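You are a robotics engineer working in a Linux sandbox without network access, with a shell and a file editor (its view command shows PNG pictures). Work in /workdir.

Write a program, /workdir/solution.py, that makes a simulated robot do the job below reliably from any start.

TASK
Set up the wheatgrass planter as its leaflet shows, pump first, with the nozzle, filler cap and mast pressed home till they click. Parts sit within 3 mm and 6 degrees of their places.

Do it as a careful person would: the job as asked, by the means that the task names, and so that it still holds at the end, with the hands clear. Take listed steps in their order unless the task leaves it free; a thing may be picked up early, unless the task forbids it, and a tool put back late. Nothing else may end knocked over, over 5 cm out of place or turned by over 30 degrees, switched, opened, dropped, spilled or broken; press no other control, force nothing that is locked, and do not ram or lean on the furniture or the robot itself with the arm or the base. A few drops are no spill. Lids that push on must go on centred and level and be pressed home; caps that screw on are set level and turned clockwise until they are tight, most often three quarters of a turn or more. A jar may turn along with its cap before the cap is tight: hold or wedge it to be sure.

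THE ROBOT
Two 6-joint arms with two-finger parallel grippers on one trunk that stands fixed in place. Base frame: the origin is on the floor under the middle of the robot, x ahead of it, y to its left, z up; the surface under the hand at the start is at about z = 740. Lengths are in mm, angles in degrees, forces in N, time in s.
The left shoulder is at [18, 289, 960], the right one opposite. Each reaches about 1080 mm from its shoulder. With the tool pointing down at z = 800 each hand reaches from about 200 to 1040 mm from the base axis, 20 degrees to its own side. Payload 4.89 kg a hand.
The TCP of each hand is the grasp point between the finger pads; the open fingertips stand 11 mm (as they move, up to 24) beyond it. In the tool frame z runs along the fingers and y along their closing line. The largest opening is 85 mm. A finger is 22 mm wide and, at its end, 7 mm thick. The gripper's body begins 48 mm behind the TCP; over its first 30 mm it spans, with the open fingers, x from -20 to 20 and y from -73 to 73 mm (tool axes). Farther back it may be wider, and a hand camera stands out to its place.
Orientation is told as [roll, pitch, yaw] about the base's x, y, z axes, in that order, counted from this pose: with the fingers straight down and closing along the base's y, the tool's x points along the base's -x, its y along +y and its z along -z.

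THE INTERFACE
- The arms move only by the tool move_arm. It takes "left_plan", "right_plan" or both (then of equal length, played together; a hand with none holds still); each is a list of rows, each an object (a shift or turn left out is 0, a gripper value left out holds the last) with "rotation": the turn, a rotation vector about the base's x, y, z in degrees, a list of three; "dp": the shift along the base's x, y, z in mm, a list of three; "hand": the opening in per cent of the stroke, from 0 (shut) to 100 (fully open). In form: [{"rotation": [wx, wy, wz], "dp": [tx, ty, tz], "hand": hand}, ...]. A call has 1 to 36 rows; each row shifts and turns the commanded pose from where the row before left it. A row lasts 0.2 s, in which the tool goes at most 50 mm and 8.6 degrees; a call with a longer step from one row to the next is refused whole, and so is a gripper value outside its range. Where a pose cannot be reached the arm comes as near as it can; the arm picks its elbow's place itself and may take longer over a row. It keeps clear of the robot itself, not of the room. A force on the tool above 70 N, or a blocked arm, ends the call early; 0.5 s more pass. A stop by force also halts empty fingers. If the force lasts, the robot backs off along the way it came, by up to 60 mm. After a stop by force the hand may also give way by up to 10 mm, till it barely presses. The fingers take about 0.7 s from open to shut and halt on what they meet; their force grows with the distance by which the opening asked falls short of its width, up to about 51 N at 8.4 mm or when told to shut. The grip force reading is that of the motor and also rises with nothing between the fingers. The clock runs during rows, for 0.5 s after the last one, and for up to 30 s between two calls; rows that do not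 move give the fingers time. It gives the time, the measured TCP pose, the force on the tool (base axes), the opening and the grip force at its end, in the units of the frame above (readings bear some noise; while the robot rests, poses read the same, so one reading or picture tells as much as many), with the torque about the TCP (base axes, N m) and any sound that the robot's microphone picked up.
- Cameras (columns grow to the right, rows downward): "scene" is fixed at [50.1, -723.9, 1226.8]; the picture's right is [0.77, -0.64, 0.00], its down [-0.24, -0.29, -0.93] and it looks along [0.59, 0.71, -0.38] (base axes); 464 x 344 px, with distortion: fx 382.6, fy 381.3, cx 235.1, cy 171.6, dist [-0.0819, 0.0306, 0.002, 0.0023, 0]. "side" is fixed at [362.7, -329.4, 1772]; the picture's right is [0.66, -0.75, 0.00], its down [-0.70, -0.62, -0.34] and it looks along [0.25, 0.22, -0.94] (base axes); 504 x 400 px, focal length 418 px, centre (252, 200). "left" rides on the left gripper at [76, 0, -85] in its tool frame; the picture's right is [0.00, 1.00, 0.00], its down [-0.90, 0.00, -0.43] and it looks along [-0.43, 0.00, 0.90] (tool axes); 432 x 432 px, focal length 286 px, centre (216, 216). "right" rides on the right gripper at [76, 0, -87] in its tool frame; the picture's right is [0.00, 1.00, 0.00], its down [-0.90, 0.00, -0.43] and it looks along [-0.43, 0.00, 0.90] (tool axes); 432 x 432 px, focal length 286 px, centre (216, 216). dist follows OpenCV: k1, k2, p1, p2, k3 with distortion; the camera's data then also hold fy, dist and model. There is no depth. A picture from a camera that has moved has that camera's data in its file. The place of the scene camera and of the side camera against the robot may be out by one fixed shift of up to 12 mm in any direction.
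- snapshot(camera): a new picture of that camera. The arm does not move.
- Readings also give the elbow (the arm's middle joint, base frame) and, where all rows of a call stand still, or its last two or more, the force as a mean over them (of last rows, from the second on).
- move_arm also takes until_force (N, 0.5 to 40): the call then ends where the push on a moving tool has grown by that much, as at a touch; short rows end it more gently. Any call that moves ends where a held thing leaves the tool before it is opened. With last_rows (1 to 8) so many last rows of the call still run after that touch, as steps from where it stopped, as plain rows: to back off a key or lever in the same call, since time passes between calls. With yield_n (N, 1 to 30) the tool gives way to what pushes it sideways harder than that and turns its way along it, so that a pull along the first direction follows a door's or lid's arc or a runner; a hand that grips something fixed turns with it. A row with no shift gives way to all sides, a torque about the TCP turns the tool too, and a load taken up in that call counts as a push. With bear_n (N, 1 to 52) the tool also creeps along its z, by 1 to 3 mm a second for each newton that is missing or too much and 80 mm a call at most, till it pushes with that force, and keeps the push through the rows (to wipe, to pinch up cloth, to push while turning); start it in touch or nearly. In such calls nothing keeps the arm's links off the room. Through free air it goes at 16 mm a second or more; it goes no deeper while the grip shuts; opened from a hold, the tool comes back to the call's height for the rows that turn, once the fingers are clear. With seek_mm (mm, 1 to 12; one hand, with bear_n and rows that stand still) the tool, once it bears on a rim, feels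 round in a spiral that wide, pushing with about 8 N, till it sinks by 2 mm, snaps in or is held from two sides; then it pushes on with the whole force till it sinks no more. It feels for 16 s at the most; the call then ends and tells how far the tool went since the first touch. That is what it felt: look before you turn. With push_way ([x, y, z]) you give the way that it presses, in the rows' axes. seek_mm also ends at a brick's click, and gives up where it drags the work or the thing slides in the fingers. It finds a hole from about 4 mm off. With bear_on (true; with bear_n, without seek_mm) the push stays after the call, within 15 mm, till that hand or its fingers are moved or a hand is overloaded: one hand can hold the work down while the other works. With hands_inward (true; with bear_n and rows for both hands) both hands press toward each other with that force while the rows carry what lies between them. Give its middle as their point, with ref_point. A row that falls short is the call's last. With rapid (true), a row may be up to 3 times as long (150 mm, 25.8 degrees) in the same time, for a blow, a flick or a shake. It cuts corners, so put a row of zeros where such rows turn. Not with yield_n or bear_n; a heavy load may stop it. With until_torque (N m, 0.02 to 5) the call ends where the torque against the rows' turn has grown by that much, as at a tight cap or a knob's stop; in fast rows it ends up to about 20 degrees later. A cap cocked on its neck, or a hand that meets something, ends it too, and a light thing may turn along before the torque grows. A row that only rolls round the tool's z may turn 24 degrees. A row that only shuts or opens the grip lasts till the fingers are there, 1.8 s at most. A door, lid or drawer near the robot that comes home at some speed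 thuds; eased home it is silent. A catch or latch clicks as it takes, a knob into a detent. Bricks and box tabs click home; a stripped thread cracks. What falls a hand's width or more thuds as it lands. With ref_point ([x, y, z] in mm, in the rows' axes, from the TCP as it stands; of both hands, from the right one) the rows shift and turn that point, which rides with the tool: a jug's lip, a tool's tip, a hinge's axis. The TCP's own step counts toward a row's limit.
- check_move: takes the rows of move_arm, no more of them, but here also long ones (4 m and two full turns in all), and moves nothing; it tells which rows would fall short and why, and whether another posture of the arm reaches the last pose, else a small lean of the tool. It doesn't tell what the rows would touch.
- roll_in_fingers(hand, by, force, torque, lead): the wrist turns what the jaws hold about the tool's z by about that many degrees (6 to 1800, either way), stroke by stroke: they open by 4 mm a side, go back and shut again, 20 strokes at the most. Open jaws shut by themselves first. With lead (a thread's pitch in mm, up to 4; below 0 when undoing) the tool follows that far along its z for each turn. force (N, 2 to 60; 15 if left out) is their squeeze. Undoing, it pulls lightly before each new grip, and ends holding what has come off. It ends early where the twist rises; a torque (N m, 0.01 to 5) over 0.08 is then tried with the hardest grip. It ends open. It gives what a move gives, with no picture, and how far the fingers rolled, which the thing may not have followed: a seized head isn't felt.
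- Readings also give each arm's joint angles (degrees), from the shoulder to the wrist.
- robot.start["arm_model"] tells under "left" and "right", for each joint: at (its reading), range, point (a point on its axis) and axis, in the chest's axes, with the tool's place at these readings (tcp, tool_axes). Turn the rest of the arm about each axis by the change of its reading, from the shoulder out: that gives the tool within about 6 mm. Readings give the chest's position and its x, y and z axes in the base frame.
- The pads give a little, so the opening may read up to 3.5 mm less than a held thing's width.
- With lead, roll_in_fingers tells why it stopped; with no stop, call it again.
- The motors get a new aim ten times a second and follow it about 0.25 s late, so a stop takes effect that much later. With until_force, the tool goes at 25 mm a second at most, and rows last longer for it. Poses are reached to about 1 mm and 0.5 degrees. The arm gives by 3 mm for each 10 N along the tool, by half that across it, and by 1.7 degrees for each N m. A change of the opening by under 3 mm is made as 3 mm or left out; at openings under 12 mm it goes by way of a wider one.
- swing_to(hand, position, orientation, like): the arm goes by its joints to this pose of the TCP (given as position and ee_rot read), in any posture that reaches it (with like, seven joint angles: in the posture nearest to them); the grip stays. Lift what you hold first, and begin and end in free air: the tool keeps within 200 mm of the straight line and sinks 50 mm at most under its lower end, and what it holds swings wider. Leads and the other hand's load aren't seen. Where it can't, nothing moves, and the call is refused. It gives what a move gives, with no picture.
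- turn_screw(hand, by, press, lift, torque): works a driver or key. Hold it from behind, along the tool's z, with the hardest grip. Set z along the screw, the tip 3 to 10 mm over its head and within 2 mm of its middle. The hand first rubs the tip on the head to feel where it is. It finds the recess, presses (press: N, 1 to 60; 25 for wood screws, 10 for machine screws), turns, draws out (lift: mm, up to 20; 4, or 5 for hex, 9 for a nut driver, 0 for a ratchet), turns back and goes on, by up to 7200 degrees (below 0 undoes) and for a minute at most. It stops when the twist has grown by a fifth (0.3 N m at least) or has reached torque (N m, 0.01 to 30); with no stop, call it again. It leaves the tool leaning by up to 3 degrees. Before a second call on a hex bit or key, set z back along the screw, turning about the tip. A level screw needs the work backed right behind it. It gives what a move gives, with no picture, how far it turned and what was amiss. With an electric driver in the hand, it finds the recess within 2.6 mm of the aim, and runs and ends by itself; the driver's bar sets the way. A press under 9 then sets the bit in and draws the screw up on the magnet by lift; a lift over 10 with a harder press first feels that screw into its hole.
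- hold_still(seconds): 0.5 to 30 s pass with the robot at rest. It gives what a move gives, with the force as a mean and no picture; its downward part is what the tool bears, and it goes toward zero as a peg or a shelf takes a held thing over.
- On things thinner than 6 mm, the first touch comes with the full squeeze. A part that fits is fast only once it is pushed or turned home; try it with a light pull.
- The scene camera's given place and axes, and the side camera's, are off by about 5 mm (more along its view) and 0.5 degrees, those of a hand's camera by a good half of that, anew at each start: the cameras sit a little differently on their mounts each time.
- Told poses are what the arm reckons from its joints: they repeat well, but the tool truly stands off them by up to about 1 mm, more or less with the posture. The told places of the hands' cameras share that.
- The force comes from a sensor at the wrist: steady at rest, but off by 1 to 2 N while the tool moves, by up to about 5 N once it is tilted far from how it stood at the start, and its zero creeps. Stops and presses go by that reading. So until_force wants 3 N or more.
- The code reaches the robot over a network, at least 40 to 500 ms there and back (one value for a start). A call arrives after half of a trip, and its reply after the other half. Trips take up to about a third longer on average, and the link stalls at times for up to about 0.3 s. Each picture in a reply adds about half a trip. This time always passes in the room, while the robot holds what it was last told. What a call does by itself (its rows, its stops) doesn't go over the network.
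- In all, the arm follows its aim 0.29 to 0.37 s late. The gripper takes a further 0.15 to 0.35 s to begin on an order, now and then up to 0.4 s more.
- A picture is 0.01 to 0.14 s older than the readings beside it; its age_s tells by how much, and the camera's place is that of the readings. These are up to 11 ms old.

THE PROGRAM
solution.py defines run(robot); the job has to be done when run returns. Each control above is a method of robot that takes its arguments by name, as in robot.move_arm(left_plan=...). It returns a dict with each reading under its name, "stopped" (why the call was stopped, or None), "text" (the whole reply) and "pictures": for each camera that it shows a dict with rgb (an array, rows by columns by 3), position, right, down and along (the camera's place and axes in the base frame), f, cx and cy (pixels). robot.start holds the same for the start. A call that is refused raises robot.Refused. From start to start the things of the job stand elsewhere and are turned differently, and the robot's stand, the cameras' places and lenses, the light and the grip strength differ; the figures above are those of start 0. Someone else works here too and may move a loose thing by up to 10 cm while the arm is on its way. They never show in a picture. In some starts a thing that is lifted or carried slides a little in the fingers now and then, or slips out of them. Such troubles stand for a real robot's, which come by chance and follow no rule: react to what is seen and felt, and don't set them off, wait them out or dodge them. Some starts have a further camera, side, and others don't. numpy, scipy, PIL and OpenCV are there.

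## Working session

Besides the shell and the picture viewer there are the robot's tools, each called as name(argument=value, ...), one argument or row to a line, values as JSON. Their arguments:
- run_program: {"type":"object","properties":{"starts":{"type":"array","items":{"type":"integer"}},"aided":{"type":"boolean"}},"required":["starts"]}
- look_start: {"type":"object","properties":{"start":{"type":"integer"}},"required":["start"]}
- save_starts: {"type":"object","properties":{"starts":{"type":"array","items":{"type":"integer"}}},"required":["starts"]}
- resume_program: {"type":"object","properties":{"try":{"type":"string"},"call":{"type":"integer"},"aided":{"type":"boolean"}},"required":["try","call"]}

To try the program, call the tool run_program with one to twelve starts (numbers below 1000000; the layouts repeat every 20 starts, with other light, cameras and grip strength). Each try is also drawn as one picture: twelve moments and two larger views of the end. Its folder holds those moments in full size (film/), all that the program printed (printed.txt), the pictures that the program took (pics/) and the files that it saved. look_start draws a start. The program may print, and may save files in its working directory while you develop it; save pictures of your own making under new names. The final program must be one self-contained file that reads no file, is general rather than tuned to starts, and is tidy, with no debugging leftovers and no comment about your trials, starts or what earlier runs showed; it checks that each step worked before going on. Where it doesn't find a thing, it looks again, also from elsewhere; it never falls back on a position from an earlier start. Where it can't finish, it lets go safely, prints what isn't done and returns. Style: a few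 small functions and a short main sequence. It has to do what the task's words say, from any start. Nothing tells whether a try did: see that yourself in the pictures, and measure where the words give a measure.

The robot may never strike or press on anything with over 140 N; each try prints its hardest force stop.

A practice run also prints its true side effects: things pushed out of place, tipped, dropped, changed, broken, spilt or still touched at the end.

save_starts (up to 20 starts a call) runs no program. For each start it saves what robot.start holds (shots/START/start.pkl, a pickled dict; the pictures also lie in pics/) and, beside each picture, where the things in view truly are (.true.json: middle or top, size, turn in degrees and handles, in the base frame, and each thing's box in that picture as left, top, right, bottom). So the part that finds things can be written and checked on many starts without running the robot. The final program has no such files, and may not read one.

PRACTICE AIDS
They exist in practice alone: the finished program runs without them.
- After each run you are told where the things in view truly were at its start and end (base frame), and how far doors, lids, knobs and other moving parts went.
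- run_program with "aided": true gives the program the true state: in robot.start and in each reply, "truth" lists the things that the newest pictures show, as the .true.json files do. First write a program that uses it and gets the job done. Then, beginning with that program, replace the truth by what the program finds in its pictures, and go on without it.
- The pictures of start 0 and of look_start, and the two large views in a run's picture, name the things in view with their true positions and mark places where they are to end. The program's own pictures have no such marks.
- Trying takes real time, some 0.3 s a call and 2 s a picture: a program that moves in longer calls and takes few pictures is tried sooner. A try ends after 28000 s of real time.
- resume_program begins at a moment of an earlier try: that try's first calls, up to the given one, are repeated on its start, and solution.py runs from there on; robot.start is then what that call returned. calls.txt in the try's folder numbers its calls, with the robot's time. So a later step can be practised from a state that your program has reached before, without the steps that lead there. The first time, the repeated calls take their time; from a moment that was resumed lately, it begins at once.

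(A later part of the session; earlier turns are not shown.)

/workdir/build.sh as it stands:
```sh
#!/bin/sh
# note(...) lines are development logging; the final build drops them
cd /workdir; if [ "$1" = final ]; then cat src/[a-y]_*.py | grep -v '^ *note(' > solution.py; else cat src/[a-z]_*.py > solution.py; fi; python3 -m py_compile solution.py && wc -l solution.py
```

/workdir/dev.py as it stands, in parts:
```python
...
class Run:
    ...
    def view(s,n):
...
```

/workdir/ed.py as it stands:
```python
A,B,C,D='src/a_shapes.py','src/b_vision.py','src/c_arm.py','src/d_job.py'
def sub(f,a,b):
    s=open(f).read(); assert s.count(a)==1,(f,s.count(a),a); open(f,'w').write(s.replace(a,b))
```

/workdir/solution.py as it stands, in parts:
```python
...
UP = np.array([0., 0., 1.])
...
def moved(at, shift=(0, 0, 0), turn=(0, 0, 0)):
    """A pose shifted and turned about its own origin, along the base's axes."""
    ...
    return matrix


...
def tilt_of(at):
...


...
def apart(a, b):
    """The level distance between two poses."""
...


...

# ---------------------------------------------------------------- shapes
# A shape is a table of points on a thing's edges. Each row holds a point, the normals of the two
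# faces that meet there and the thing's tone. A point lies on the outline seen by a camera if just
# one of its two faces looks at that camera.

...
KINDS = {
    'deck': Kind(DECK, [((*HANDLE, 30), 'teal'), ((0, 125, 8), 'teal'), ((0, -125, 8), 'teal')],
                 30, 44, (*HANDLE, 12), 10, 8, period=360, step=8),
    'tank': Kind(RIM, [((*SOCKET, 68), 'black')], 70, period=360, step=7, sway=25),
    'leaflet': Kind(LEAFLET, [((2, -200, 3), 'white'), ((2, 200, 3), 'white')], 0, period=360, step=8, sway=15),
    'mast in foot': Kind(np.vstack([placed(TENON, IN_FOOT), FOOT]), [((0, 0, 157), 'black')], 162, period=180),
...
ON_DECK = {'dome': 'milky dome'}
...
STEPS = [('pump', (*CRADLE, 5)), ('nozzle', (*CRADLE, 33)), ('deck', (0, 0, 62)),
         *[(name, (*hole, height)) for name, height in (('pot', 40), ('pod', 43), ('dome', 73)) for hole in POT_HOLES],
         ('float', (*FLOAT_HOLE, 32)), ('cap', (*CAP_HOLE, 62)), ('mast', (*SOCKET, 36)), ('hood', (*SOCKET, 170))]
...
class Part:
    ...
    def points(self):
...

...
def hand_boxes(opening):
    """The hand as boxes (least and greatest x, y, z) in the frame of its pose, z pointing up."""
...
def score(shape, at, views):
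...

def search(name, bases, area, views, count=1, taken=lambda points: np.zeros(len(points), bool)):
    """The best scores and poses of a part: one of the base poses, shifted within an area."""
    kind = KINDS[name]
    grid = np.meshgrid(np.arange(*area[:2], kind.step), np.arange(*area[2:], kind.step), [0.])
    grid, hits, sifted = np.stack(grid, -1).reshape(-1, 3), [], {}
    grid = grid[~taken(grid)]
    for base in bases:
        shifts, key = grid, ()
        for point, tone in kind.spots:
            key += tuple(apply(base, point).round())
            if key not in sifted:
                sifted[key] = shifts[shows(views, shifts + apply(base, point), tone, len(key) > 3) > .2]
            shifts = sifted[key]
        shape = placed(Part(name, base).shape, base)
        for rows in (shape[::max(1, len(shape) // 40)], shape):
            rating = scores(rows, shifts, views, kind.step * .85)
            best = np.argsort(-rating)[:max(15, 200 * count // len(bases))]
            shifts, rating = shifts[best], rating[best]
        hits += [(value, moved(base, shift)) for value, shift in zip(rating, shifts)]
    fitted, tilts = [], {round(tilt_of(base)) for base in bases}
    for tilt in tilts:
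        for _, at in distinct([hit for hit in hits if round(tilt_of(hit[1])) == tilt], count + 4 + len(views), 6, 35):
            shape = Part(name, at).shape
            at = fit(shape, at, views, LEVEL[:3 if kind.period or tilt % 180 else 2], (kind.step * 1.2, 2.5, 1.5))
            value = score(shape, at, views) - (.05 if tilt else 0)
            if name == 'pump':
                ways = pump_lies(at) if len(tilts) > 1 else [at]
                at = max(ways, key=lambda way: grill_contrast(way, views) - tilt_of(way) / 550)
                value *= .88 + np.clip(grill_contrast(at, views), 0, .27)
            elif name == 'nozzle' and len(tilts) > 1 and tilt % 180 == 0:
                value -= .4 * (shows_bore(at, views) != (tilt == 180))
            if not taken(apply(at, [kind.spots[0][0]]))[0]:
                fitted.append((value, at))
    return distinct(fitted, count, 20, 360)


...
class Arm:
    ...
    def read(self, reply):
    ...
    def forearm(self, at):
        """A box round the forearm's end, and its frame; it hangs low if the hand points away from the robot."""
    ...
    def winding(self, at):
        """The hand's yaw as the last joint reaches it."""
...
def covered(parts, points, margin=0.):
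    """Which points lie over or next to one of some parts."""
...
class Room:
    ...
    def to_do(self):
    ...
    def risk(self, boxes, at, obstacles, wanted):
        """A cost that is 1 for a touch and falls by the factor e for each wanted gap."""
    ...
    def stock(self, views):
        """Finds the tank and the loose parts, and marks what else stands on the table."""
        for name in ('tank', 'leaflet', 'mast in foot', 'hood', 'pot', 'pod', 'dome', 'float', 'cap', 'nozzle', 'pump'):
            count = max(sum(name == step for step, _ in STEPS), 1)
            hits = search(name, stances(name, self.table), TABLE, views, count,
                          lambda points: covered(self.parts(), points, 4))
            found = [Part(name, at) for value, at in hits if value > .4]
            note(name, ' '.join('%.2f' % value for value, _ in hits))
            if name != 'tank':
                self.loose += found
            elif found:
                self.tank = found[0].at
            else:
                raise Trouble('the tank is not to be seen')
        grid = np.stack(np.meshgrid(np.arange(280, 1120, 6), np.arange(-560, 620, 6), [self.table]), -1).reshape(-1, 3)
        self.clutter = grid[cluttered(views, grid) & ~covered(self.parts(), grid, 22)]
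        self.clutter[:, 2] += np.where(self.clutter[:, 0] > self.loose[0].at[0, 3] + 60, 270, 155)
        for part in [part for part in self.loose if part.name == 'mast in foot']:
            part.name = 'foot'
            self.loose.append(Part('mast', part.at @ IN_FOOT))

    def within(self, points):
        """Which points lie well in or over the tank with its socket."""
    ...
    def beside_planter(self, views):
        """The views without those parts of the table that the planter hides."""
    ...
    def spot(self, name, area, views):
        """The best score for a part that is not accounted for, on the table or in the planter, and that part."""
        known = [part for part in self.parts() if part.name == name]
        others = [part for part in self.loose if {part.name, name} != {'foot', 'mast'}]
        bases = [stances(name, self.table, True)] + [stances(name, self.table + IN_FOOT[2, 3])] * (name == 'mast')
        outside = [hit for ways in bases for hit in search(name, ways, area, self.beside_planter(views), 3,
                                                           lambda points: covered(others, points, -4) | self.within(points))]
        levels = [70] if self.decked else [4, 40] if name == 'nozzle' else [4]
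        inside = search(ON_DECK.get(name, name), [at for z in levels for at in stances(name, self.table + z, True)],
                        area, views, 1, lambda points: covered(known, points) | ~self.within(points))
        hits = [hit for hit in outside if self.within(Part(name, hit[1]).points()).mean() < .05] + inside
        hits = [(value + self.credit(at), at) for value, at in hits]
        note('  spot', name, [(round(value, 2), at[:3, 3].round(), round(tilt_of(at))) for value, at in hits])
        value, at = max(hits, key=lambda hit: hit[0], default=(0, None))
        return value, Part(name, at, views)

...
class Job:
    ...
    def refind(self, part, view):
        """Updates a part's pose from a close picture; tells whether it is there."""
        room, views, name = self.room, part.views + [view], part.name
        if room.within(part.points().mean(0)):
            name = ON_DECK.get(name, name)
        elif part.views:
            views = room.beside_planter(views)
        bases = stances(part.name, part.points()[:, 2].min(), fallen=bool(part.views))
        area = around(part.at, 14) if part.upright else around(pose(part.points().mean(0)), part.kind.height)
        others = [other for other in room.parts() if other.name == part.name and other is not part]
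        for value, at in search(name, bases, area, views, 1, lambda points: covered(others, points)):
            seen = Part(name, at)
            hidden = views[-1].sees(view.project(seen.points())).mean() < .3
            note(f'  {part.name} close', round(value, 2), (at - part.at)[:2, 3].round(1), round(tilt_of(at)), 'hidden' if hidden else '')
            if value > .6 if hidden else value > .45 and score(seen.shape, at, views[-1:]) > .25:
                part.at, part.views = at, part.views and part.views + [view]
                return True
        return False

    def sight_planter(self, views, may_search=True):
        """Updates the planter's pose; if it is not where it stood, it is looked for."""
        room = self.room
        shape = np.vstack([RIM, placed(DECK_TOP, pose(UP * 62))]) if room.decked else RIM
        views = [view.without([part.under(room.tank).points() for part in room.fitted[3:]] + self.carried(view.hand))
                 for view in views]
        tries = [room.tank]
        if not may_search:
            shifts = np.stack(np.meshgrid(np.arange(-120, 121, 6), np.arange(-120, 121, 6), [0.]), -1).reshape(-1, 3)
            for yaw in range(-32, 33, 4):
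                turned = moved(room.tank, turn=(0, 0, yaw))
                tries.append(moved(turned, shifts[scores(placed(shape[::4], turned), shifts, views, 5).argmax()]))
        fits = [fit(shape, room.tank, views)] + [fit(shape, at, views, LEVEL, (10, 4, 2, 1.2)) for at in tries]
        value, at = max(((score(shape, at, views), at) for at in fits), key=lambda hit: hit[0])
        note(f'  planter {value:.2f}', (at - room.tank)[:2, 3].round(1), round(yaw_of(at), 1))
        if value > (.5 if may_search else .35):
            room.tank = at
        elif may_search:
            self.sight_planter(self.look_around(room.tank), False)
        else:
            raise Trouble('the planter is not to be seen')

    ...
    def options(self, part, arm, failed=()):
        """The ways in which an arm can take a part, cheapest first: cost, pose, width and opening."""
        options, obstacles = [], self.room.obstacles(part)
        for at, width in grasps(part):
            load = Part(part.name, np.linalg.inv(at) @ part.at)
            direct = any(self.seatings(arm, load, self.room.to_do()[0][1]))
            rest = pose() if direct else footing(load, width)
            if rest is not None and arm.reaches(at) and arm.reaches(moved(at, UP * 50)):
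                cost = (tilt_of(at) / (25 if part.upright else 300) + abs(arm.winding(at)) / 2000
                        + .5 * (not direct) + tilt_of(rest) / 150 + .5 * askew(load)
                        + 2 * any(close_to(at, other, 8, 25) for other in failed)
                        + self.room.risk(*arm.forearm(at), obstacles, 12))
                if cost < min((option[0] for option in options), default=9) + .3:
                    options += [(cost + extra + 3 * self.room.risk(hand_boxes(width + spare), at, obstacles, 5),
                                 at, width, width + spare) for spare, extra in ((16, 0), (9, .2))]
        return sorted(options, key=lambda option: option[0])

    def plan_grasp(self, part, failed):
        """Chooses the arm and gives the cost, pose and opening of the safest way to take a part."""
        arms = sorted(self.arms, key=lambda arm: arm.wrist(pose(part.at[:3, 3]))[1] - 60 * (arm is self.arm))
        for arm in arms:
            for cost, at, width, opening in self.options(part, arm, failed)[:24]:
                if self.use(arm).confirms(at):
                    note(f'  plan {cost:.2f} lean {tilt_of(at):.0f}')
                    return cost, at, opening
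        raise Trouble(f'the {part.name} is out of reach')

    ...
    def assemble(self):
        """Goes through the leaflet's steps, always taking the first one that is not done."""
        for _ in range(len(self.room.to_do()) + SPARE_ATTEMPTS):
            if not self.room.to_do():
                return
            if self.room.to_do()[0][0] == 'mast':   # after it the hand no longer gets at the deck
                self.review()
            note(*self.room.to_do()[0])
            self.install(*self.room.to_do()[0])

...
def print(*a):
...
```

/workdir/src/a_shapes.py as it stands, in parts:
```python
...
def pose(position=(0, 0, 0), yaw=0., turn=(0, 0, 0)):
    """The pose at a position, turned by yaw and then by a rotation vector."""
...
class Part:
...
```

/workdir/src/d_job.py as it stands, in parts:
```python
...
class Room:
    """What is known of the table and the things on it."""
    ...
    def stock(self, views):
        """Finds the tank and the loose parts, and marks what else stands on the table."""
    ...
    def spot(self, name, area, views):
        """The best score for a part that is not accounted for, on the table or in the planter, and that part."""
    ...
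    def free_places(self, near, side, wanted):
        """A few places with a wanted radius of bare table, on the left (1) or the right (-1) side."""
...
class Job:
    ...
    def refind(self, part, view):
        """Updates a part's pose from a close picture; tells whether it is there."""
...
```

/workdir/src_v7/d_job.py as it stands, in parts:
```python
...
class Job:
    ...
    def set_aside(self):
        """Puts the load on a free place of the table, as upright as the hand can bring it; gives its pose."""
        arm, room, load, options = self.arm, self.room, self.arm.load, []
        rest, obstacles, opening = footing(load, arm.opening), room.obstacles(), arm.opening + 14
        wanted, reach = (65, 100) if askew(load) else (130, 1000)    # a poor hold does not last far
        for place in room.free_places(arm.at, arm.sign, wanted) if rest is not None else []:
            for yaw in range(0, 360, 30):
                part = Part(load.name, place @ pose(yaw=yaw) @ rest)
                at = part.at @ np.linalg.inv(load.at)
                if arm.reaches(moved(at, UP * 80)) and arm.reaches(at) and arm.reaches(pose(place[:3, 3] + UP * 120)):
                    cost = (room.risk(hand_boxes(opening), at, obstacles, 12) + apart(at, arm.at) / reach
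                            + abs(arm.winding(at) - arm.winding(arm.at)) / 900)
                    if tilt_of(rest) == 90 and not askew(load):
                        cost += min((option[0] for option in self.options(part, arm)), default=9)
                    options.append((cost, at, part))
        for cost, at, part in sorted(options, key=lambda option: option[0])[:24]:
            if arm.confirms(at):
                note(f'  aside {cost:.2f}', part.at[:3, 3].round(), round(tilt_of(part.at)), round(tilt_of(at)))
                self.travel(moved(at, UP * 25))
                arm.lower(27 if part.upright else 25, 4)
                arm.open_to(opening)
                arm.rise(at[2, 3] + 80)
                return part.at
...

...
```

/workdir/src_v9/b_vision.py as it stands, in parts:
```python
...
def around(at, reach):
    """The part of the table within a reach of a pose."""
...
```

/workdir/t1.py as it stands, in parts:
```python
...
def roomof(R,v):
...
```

View /workdir/runs/033_start37/film.png

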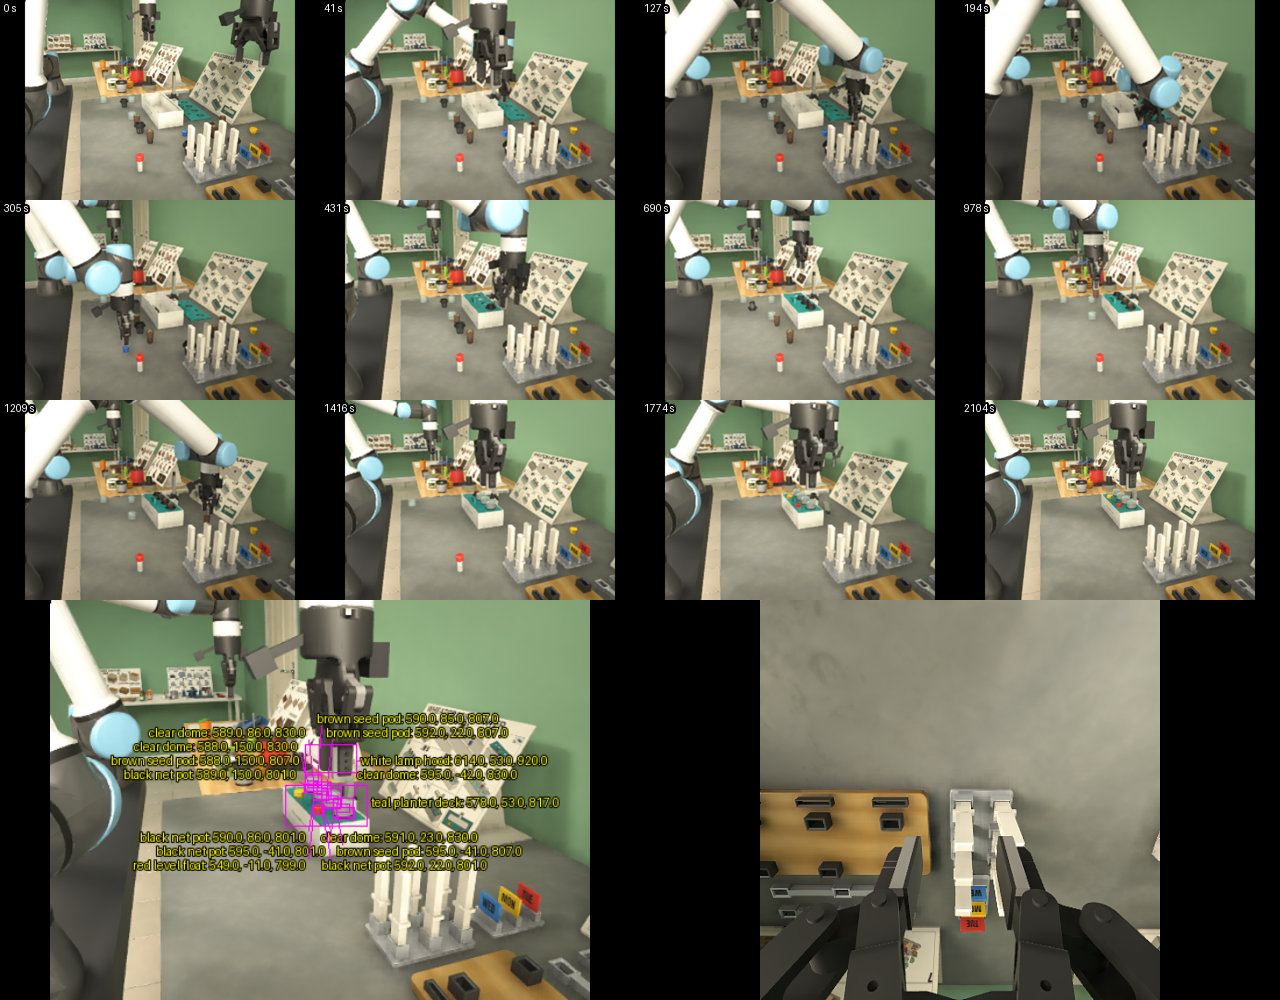

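```bash
cd /workdir; rm src/z_resume.py; export OMP_NUM_THREADS=1 OPENBLAS_NUM_THREADS=1; python3 - <<'E'
from ed import *
sub(D, """        room, views, name = self.room, part.views + [view], part.name
        if room.within(part.points().mean(0)):
            name = ON_DECK.get(name, name)
        elif part.views:
            views = room.beside_planter(views)
""", """        room, views, name = self.room, part.views + [view], part.name
        inside = room.within(part.points().mean(0))
        if inside:
            name = ON_DECK.get(name, name)
        elif part.views:
            views = room.beside_planter(views)
""")
sub(D, """        for value, at in search(name, bases, area, views, 1, lambda points: covered(others, points)):
""", """        for value, at in search(name, bases, area, views, 1,
                                lambda points: covered(others, points) | room.within(points) & ~inside):
""")
sub(D, """            if self.room.to_do()[0][0] == 'mast':   # after it the hand no longer gets at the deck
""", """            if self.room.to_do()[0][0] in ('mast', 'hood'):     # these two bar the way to the deck
""")
E
./build.sh final; awk 'length>120{print FILENAME": "FNR": "length": "$0}' solution.py; python3 -m pyflakes solution.py 2>&1 | head; python3 - <<'E'
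import ast,re
s=open('/workdir/solution.py').read(); t=ast.parse(s)
names=set()
for n in ast.walk(t):
    if isinstance(n,(ast.FunctionDef,ast.ClassDef)): names.add(n.name)
    if isinstance(n,ast.Name) and isinstance(n.ctx,ast.Store): names.add(n.id)
    if isinstance(n,ast.Attribute) and isinstance(n.ctx,ast.Store): names.add(n.attr)
for n in sorted(names):
    if len(re.findall(r'\b'+n+r'\b',s))<2: print('once',n)
for f in ast.walk(t):
    if isinstance(f,ast.FunctionDef):
        st={n.id for n in ast.walk(f) if isinstance(n,ast.Name) and isinstance(n.ctx,ast.Store)}|{a.arg for a in f.args.args}
        ld={n.id for n in ast.walk(f) if isinstance(n,ast.Name) and isinstance(n.ctx,ast.Load)}
        if st-ld-{'_','self'}: print(f.name,st-ld)
        if f.end_lineno-f.lineno>25: print('long',f.name,f.end_lineno-f.lineno+1)
E
```

```text
1496 solution.py
solution.py: 834: 123:         return [(name, seat) for name, seat in STEPS if not any(np.allclose(part.at[:3, 3], seat) for part in self.fitted)]
solution.py: 896: 125:                                                            lambda points: covered(others, points, -4) | self.within(points))]
solution.py: 907: 124:         grid = np.stack(np.meshgrid(np.arange(360, 900, 30), self.tank[1, 3] + np.arange(-360, 300, 30)), -1).reshape(-1, 2)
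solution.py: 1303: 122:                     cost = (room.risk(hand_boxes(opening), at, obstacles, 12) + room.risk(*arm.forearm(at), obstacles, 12)
python3.13: No module named pyflakes
long search 34
long travel 28
plan_grasp {'width'}
```

```bash
cd /workdir; export OMP_NUM_THREADS=1 OPENBLAS_NUM_THREADS=1; python3 - <<'E'
from ed import *
sub(D, """        return [(name, seat) for name, seat in STEPS if not any(np.allclose(part.at[:3, 3], seat) for part in self.fitted)]
""", """        taken = [part.at[:3, 3] for part in self.fitted]
        return [(name, seat) for name, seat in STEPS if not any(np.allclose(place, seat) for place in taken)]
""")
sub(D, """        outside = [hit for ways in bases for hit in search(name, ways, area, self.beside_planter(views), 3,
                                                           lambda points: covered(others, points, -4) | self.within(points))]
""", """        outside = [hit for ways in bases
                   for hit in search(name, ways, area, self.beside_planter(views), 3,
                                     lambda points: covered(others, points, -4) | self.within(points))]
""")
sub(D, """        grid = np.stack(np.meshgrid(np.arange(360, 900, 30), self.tank[1, 3] + np.arange(-360, 300, 30)), -1).reshape(-1, 2)
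        grid = grid[grid[:, 1] * side > -130]
""", """        grid = lattice((360, 900, self.tank[1, 3] - 360, self.tank[1, 3] + 300), 30)[:, :2]
        grid = grid[grid[:, 1] * side > -130]
""")
sub(D, """        grid = np.stack(np.meshgrid(np.arange(280, 1120, 6), np.arange(-560, 620, 6), [self.table]), -1).reshape(-1, 3)
""", """        grid = lattice((280, 1120, -560, 620), 6) + UP * self.table
""")
sub(D, """            shifts = np.stack(np.meshgrid(np.arange(-120, 121, 6), np.arange(-120, 121, 6), [0.]), -1).reshape(-1, 3)
""", """            shifts = lattice((-120, 121, -120, 121), 6)
""")
sub(B, """    grid = np.meshgrid(np.arange(*area[:2], kind.step), np.arange(*area[2:], kind.step), [0.])
    grid, hits, sifted = np.stack(grid, -1).reshape(-1, 3), [], {}
    grid = grid[~taken(grid)]
""", """    grid, hits, sifted = lattice(area, kind.step), [], {}
    grid = grid[~taken(grid)]
""")
sub(A, """

# ---------------------------------------------------------------- shapes
""", """

def lattice(area, step):
    \"\"\"Points on the plane z = 0 between the least and greatest x and y of an area.\"\"\"
    return np.stack(np.meshgrid(np.arange(*area[:2], step), np.arange(*area[2:], step), [0.]), -1).reshape(-1, 3)


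# ---------------------------------------------------------------- shapes
""")
sub(D, """                    cost = (room.risk(hand_boxes(opening), at, obstacles, 12) + room.risk(*arm.forearm(at), obstacles, 12)
                            + apart(at, arm.at) / reach + abs(arm.winding(at) - arm.winding(arm.at)) / 900)
""", """                    cost = (room.risk(hand_boxes(opening), at, obstacles, 12) + apart(at, arm.at) / reach
                            + room.risk(*arm.forearm(at), obstacles, 12)
                            + abs(arm.winding(at) - arm.winding(arm.at)) / 900)
""")
sub(D, """        \"\"\"The ways in which an arm can take a part, cheapest first: cost, pose, width and opening.\"\"\"""",
       """        \"\"\"The ways in which an arm can take a part, cheapest first: cost, pose and opening.\"\"\"""")
sub(D, """                                 at, width, width + spare) for spare, extra in ((16, 0), (9, .2))]""",
       """                                 at, width + spare) for spare, extra in ((16, 0), (9, .2))]""")
sub(D, """            for cost, at, width, opening in self.options(part, arm, failed)[:24]:""",
       """            for cost, at, opening in self.options(part, arm, failed)[:24]:""")
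# split search into two stages
sub(B, '''def search(name, bases, area, views, count=1, taken=lambda points: np.zeros(len(points), bool)):
    """The best scores and poses of a part: one of the base poses, shifted within an area."""
    kind = KINDS[name]
    grid, hits, sifted = lattice(area, kind.step), [], {}
    grid = grid[~taken(grid)]
    for base in bases:
''', '''def scan(name, bases, grid, views, count):
    """Rough scores and poses of a part: each base pose at the best of the grid's shifts."""
    kind, hits, sifted = KINDS[name], [], {}
    for base in bases:
''')
sub(B, '''        hits += [(value, moved(base, shift)) for value, shift in zip(rating, shifts)]
    fitted, tilts = [], {round(tilt_of(base)) for base in bases}
''', '''        hits += [(value, moved(base, shift)) for value, shift in zip(rating, shifts)]
    return hits


def search(name, bases, area, views, count=1, taken=lambda points: np.zeros(len(points), bool)):
    """The best scores and poses of a part: one of the base poses, shifted within an area."""
    kind, grid = KINDS[name], lattice(area, KINDS[name].step)
    hits = scan(name, bases, grid[~taken(grid)], views, count)
    fitted, tilts = [], {round(tilt_of(base)) for base in bases}
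''')
E
./build.sh final; awk 'length>120{print FILENAME": "FNR": "length": "$0}' solution.py; ./build.sh; cat t34.py | head -30; cat t1.py
```

```text
1508 solution.py
1613 solution.py
from t1 import *
for r,ns,near in (('031_start38',(908,910),(599,180)),('031_start22',(588,590),(755,134)),('031_start37',(642,644),(710,218)),('031_start21',(730,732),(706,218))):
    R=Run(r); V=[R.view(n) for n in ns]; room=roomof(R,V[0]); t=time.time()
    v,p=room.spot('mast',around(pose((*near,0)),160),V); print('%.0f s'%(time.time()-t))
    if not p.upright: room.loose.append(p); print('way',room.way_out(p).round())
from dev import *
def roomof(R,v):
    room=Room(); room.table=R.p['table']; room.clutter=R.p['clutter']; P=[Part(n,at) for n,at in v.parts]; room.tank=P[0].at
    for p in P[1:]:
        if p.name not in('leaflet',) and (room.within(p.at[:3,3]) or p.name in('mast','hood') and p.at[2,3]>room.table+20) and tilt_of(p.at)<1 and any(p.name==n and np.linalg.norm(apply(room.tank,s)-p.at[:3,3])<.5 for n,s in STEPS): room.fitted.append(p.under(np.linalg.inv(room.tank)))
        else: room.loose.append(p)
    return room
if __name__=='__main__':
    R=Run('022_start77'); V=[R.view(n) for n in (318,320)]; room=roomof(R,V[0]); job=Job.__new__(Job); job.room=room
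    t=time.time(); p=room.spot('mast',around(pose((721,246,0)),160),V); print(time.time()-t)
    t=time.time(); print(job.refind(p,R.view(324)),p.at.round(2),time.time()-t)
    print(search('mast',stances('mast',room.table,True),around(pose(p.points().mean(0)),162),V+[R.view(324)],3))
    print('empty holder'); room.spot('mast',around(pose((721,246,0)),160),[R.view(n) for n in (565,567)])
    R=Run('022_start41'); V=[R.view(n) for n in (233,235)]; room=roomof(R,V[0])
    t=time.time(); p=room.spot('dome',around(pose((612,238,0)),160),V); print(time.time()-t)
    p=room.spot('dome',around(room.tank,240),[R.view(n) for n in (274,276,278,267)]); print(time.time()-t)
    for r in ('019_start20','019_start31','019_start35','019_start36'):
        R=Run(r); log=open(R.d+'/log.txt').read().split('\n'); i=[k for k,l in enumerate(log) if l.startswith('mast (test')][0]
        j=[k for k,l in enumerate(log) if k>i and 'dropped' in l][0]; ns=[int(x.split()[1]) for x in log[j:j+4] if '[pic' in x][:2]
        V=[R.view(n) for n in ns]; room=roomof(R,V[0]); print([l for l in log[j:j+5] if 'spot' in l]); room.spot('mast',around(V[0].hand,220),V)
```

```bash
cd /workdir; export OMP_NUM_THREADS=1 OPENBLAS_NUM_THREADS=1; cat > t35.py <<'E'
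from t1 import *
R=Run('033_start37'); V=[R.view(n) for n in (20,22)]; room=roomof(R,V[0]); job=Job.__new__(Job); job.room=room
t=time.time(); v,p=room.spot('mast',around(pose((700,43,0)),160),V); print(time.time()-t); room.loose.append(p)
print(job.refind(p,R.view(25)),p.at.round(1)); print(room.free_places(p.at,1,130)[0].round()); print(room.to_do())
R=Run('029_start44'); ns=sorted(R.V); V=[R.view(n) for n in ns[:5]+ns[9:14]]; room=Room(); room.table=R.p['table']; room.loose=[Part(n,at) for n,at in R.view(ns[19]).parts if n=='deck']
t=time.time(); room.stock(V); print(time.time()-t,len(room.clutter),len(R.p['clutter']))
E
python3 t35.py
```

```text
  spot mast [(np.float64(0.75), array([758., 156., 747.]), 90), (np.float64(0.73), array([711.,  30., 747.]), 90), (np.float64(0.44), array([633., 186., 822.]), 90)]
23.744028568267822
  mast close 0.82 [-130.4 -197.3] 0 hidden
True [[ 1.000e+00 -1.000e-01  0.000e+00  6.274e+02]
 [ 1.000e-01  1.000e+00  0.000e+00 -4.100e+01]
 [ 0.000e+00  0.000e+00  1.000e+00  7.398e+02]
 [ 0.000e+00  0.000e+00  0.000e+00  1.000e+00]]
[[   1.    0.    0.  390.]
 [   0.    1.    0. -129.]
 [   0.    0.    1.  740.]
 [   0.    0.    0.    1.]]
[('mast', (69, 0, 36)), ('hood', (69, 0, 170))]
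tank 0.87
leaflet 0.86
mast in foot 0.74
hood 0.89
pot 0.92 0.90 0.86 0.84
pod 0.95 0.94 0.92 0.88
dome 0.96 0.90 0.84 0.83
float 1.00
cap 0.95
nozzle 0.93
pump 0.90
175.88769435882568 2695 2783
```

```bash
cd /workdir; export OMP_NUM_THREADS=1 OPENBLAS_NUM_THREADS=1; python3 - <<'E'
from ed import *
sub(D, """        room, views, name = self.room, part.views + [view], part.name
        inside = room.within(part.points().mean(0))
        if inside:
""", """        room, views, name, middle = self.room, part.views + [view], part.name, part.points().mean(0)
        if room.within(middle):
""")
sub(D, """        for value, at in search(name, bases, area, views, 1,
                                lambda points: covered(others, points) | room.within(points) & ~inside):
""", """        for value, at in search(name, bases, area, views, 1, lambda points: covered(others, points)):
""")
sub(D, "around(pose(part.points().mean(0)), part.kind.height)", "around(pose(middle), part.kind.height)")
sub(D, """            if value > .6 if hidden else value > .45 and score(seen.shape, at, views[-1:]) > .25:
""", """            if (value > .6 and np.linalg.norm(seen.points().mean(0) - middle) < 30 if hidden
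                    else value > .45 and score(seen.shape, at, views[-1:]) > .25):
""")
E
./build.sh; grep -n "def refind" -A22 solution.py; cp -r src src_v10
```

```text
1612 solution.py
1152:    def refind(self, part, view):
1153-        """Updates a part's pose from a close picture; tells whether it is there."""
1154-        room, views, name, middle = self.room, part.views + [view], part.name, part.points().mean(0)
1155-        if room.within(middle):
1156-            name = ON_DECK.get(name, name)
1157-        elif part.views:
1158-            views = room.beside_planter(views)
1159-        bases = stances(part.name, part.points()[:, 2].min(), fallen=bool(part.views))
1160-        area = around(part.at, 14) if part.upright else around(pose(middle), part.kind.height)
1161-        others = [other for other in room.parts() if other.name == part.name and other is not part]
1162-        for value, at in search(name, bases, area, views, 1, lambda points: covered(others, points)):
1163-            seen = Part(name, at)
1164-            hidden = views[-1].sees(view.project(seen.points())).mean() < .3
1165-            note(f'  {part.name} close', round(value, 2), (at - part.at)[:2, 3].round(1), round(tilt_of(at)), 'hidden' if hidden else '')
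1166-            if (value > .6 and np.linalg.norm(seen.points().mean(0) - middle) < 30 if hidden
1167-                    else value > .45 and score(seen.shape, at, views[-1:]) > .25):
1168-                part.at, part.views = at, part.views and part.views + [view]
1169-                return True
1170-        return False
1171-
1172-    def sight_planter(self, views, may_search=True):
1173-        """Updates the planter's pose; if it is not where it stood, it is looked for."""
1174-        room = self.room
```

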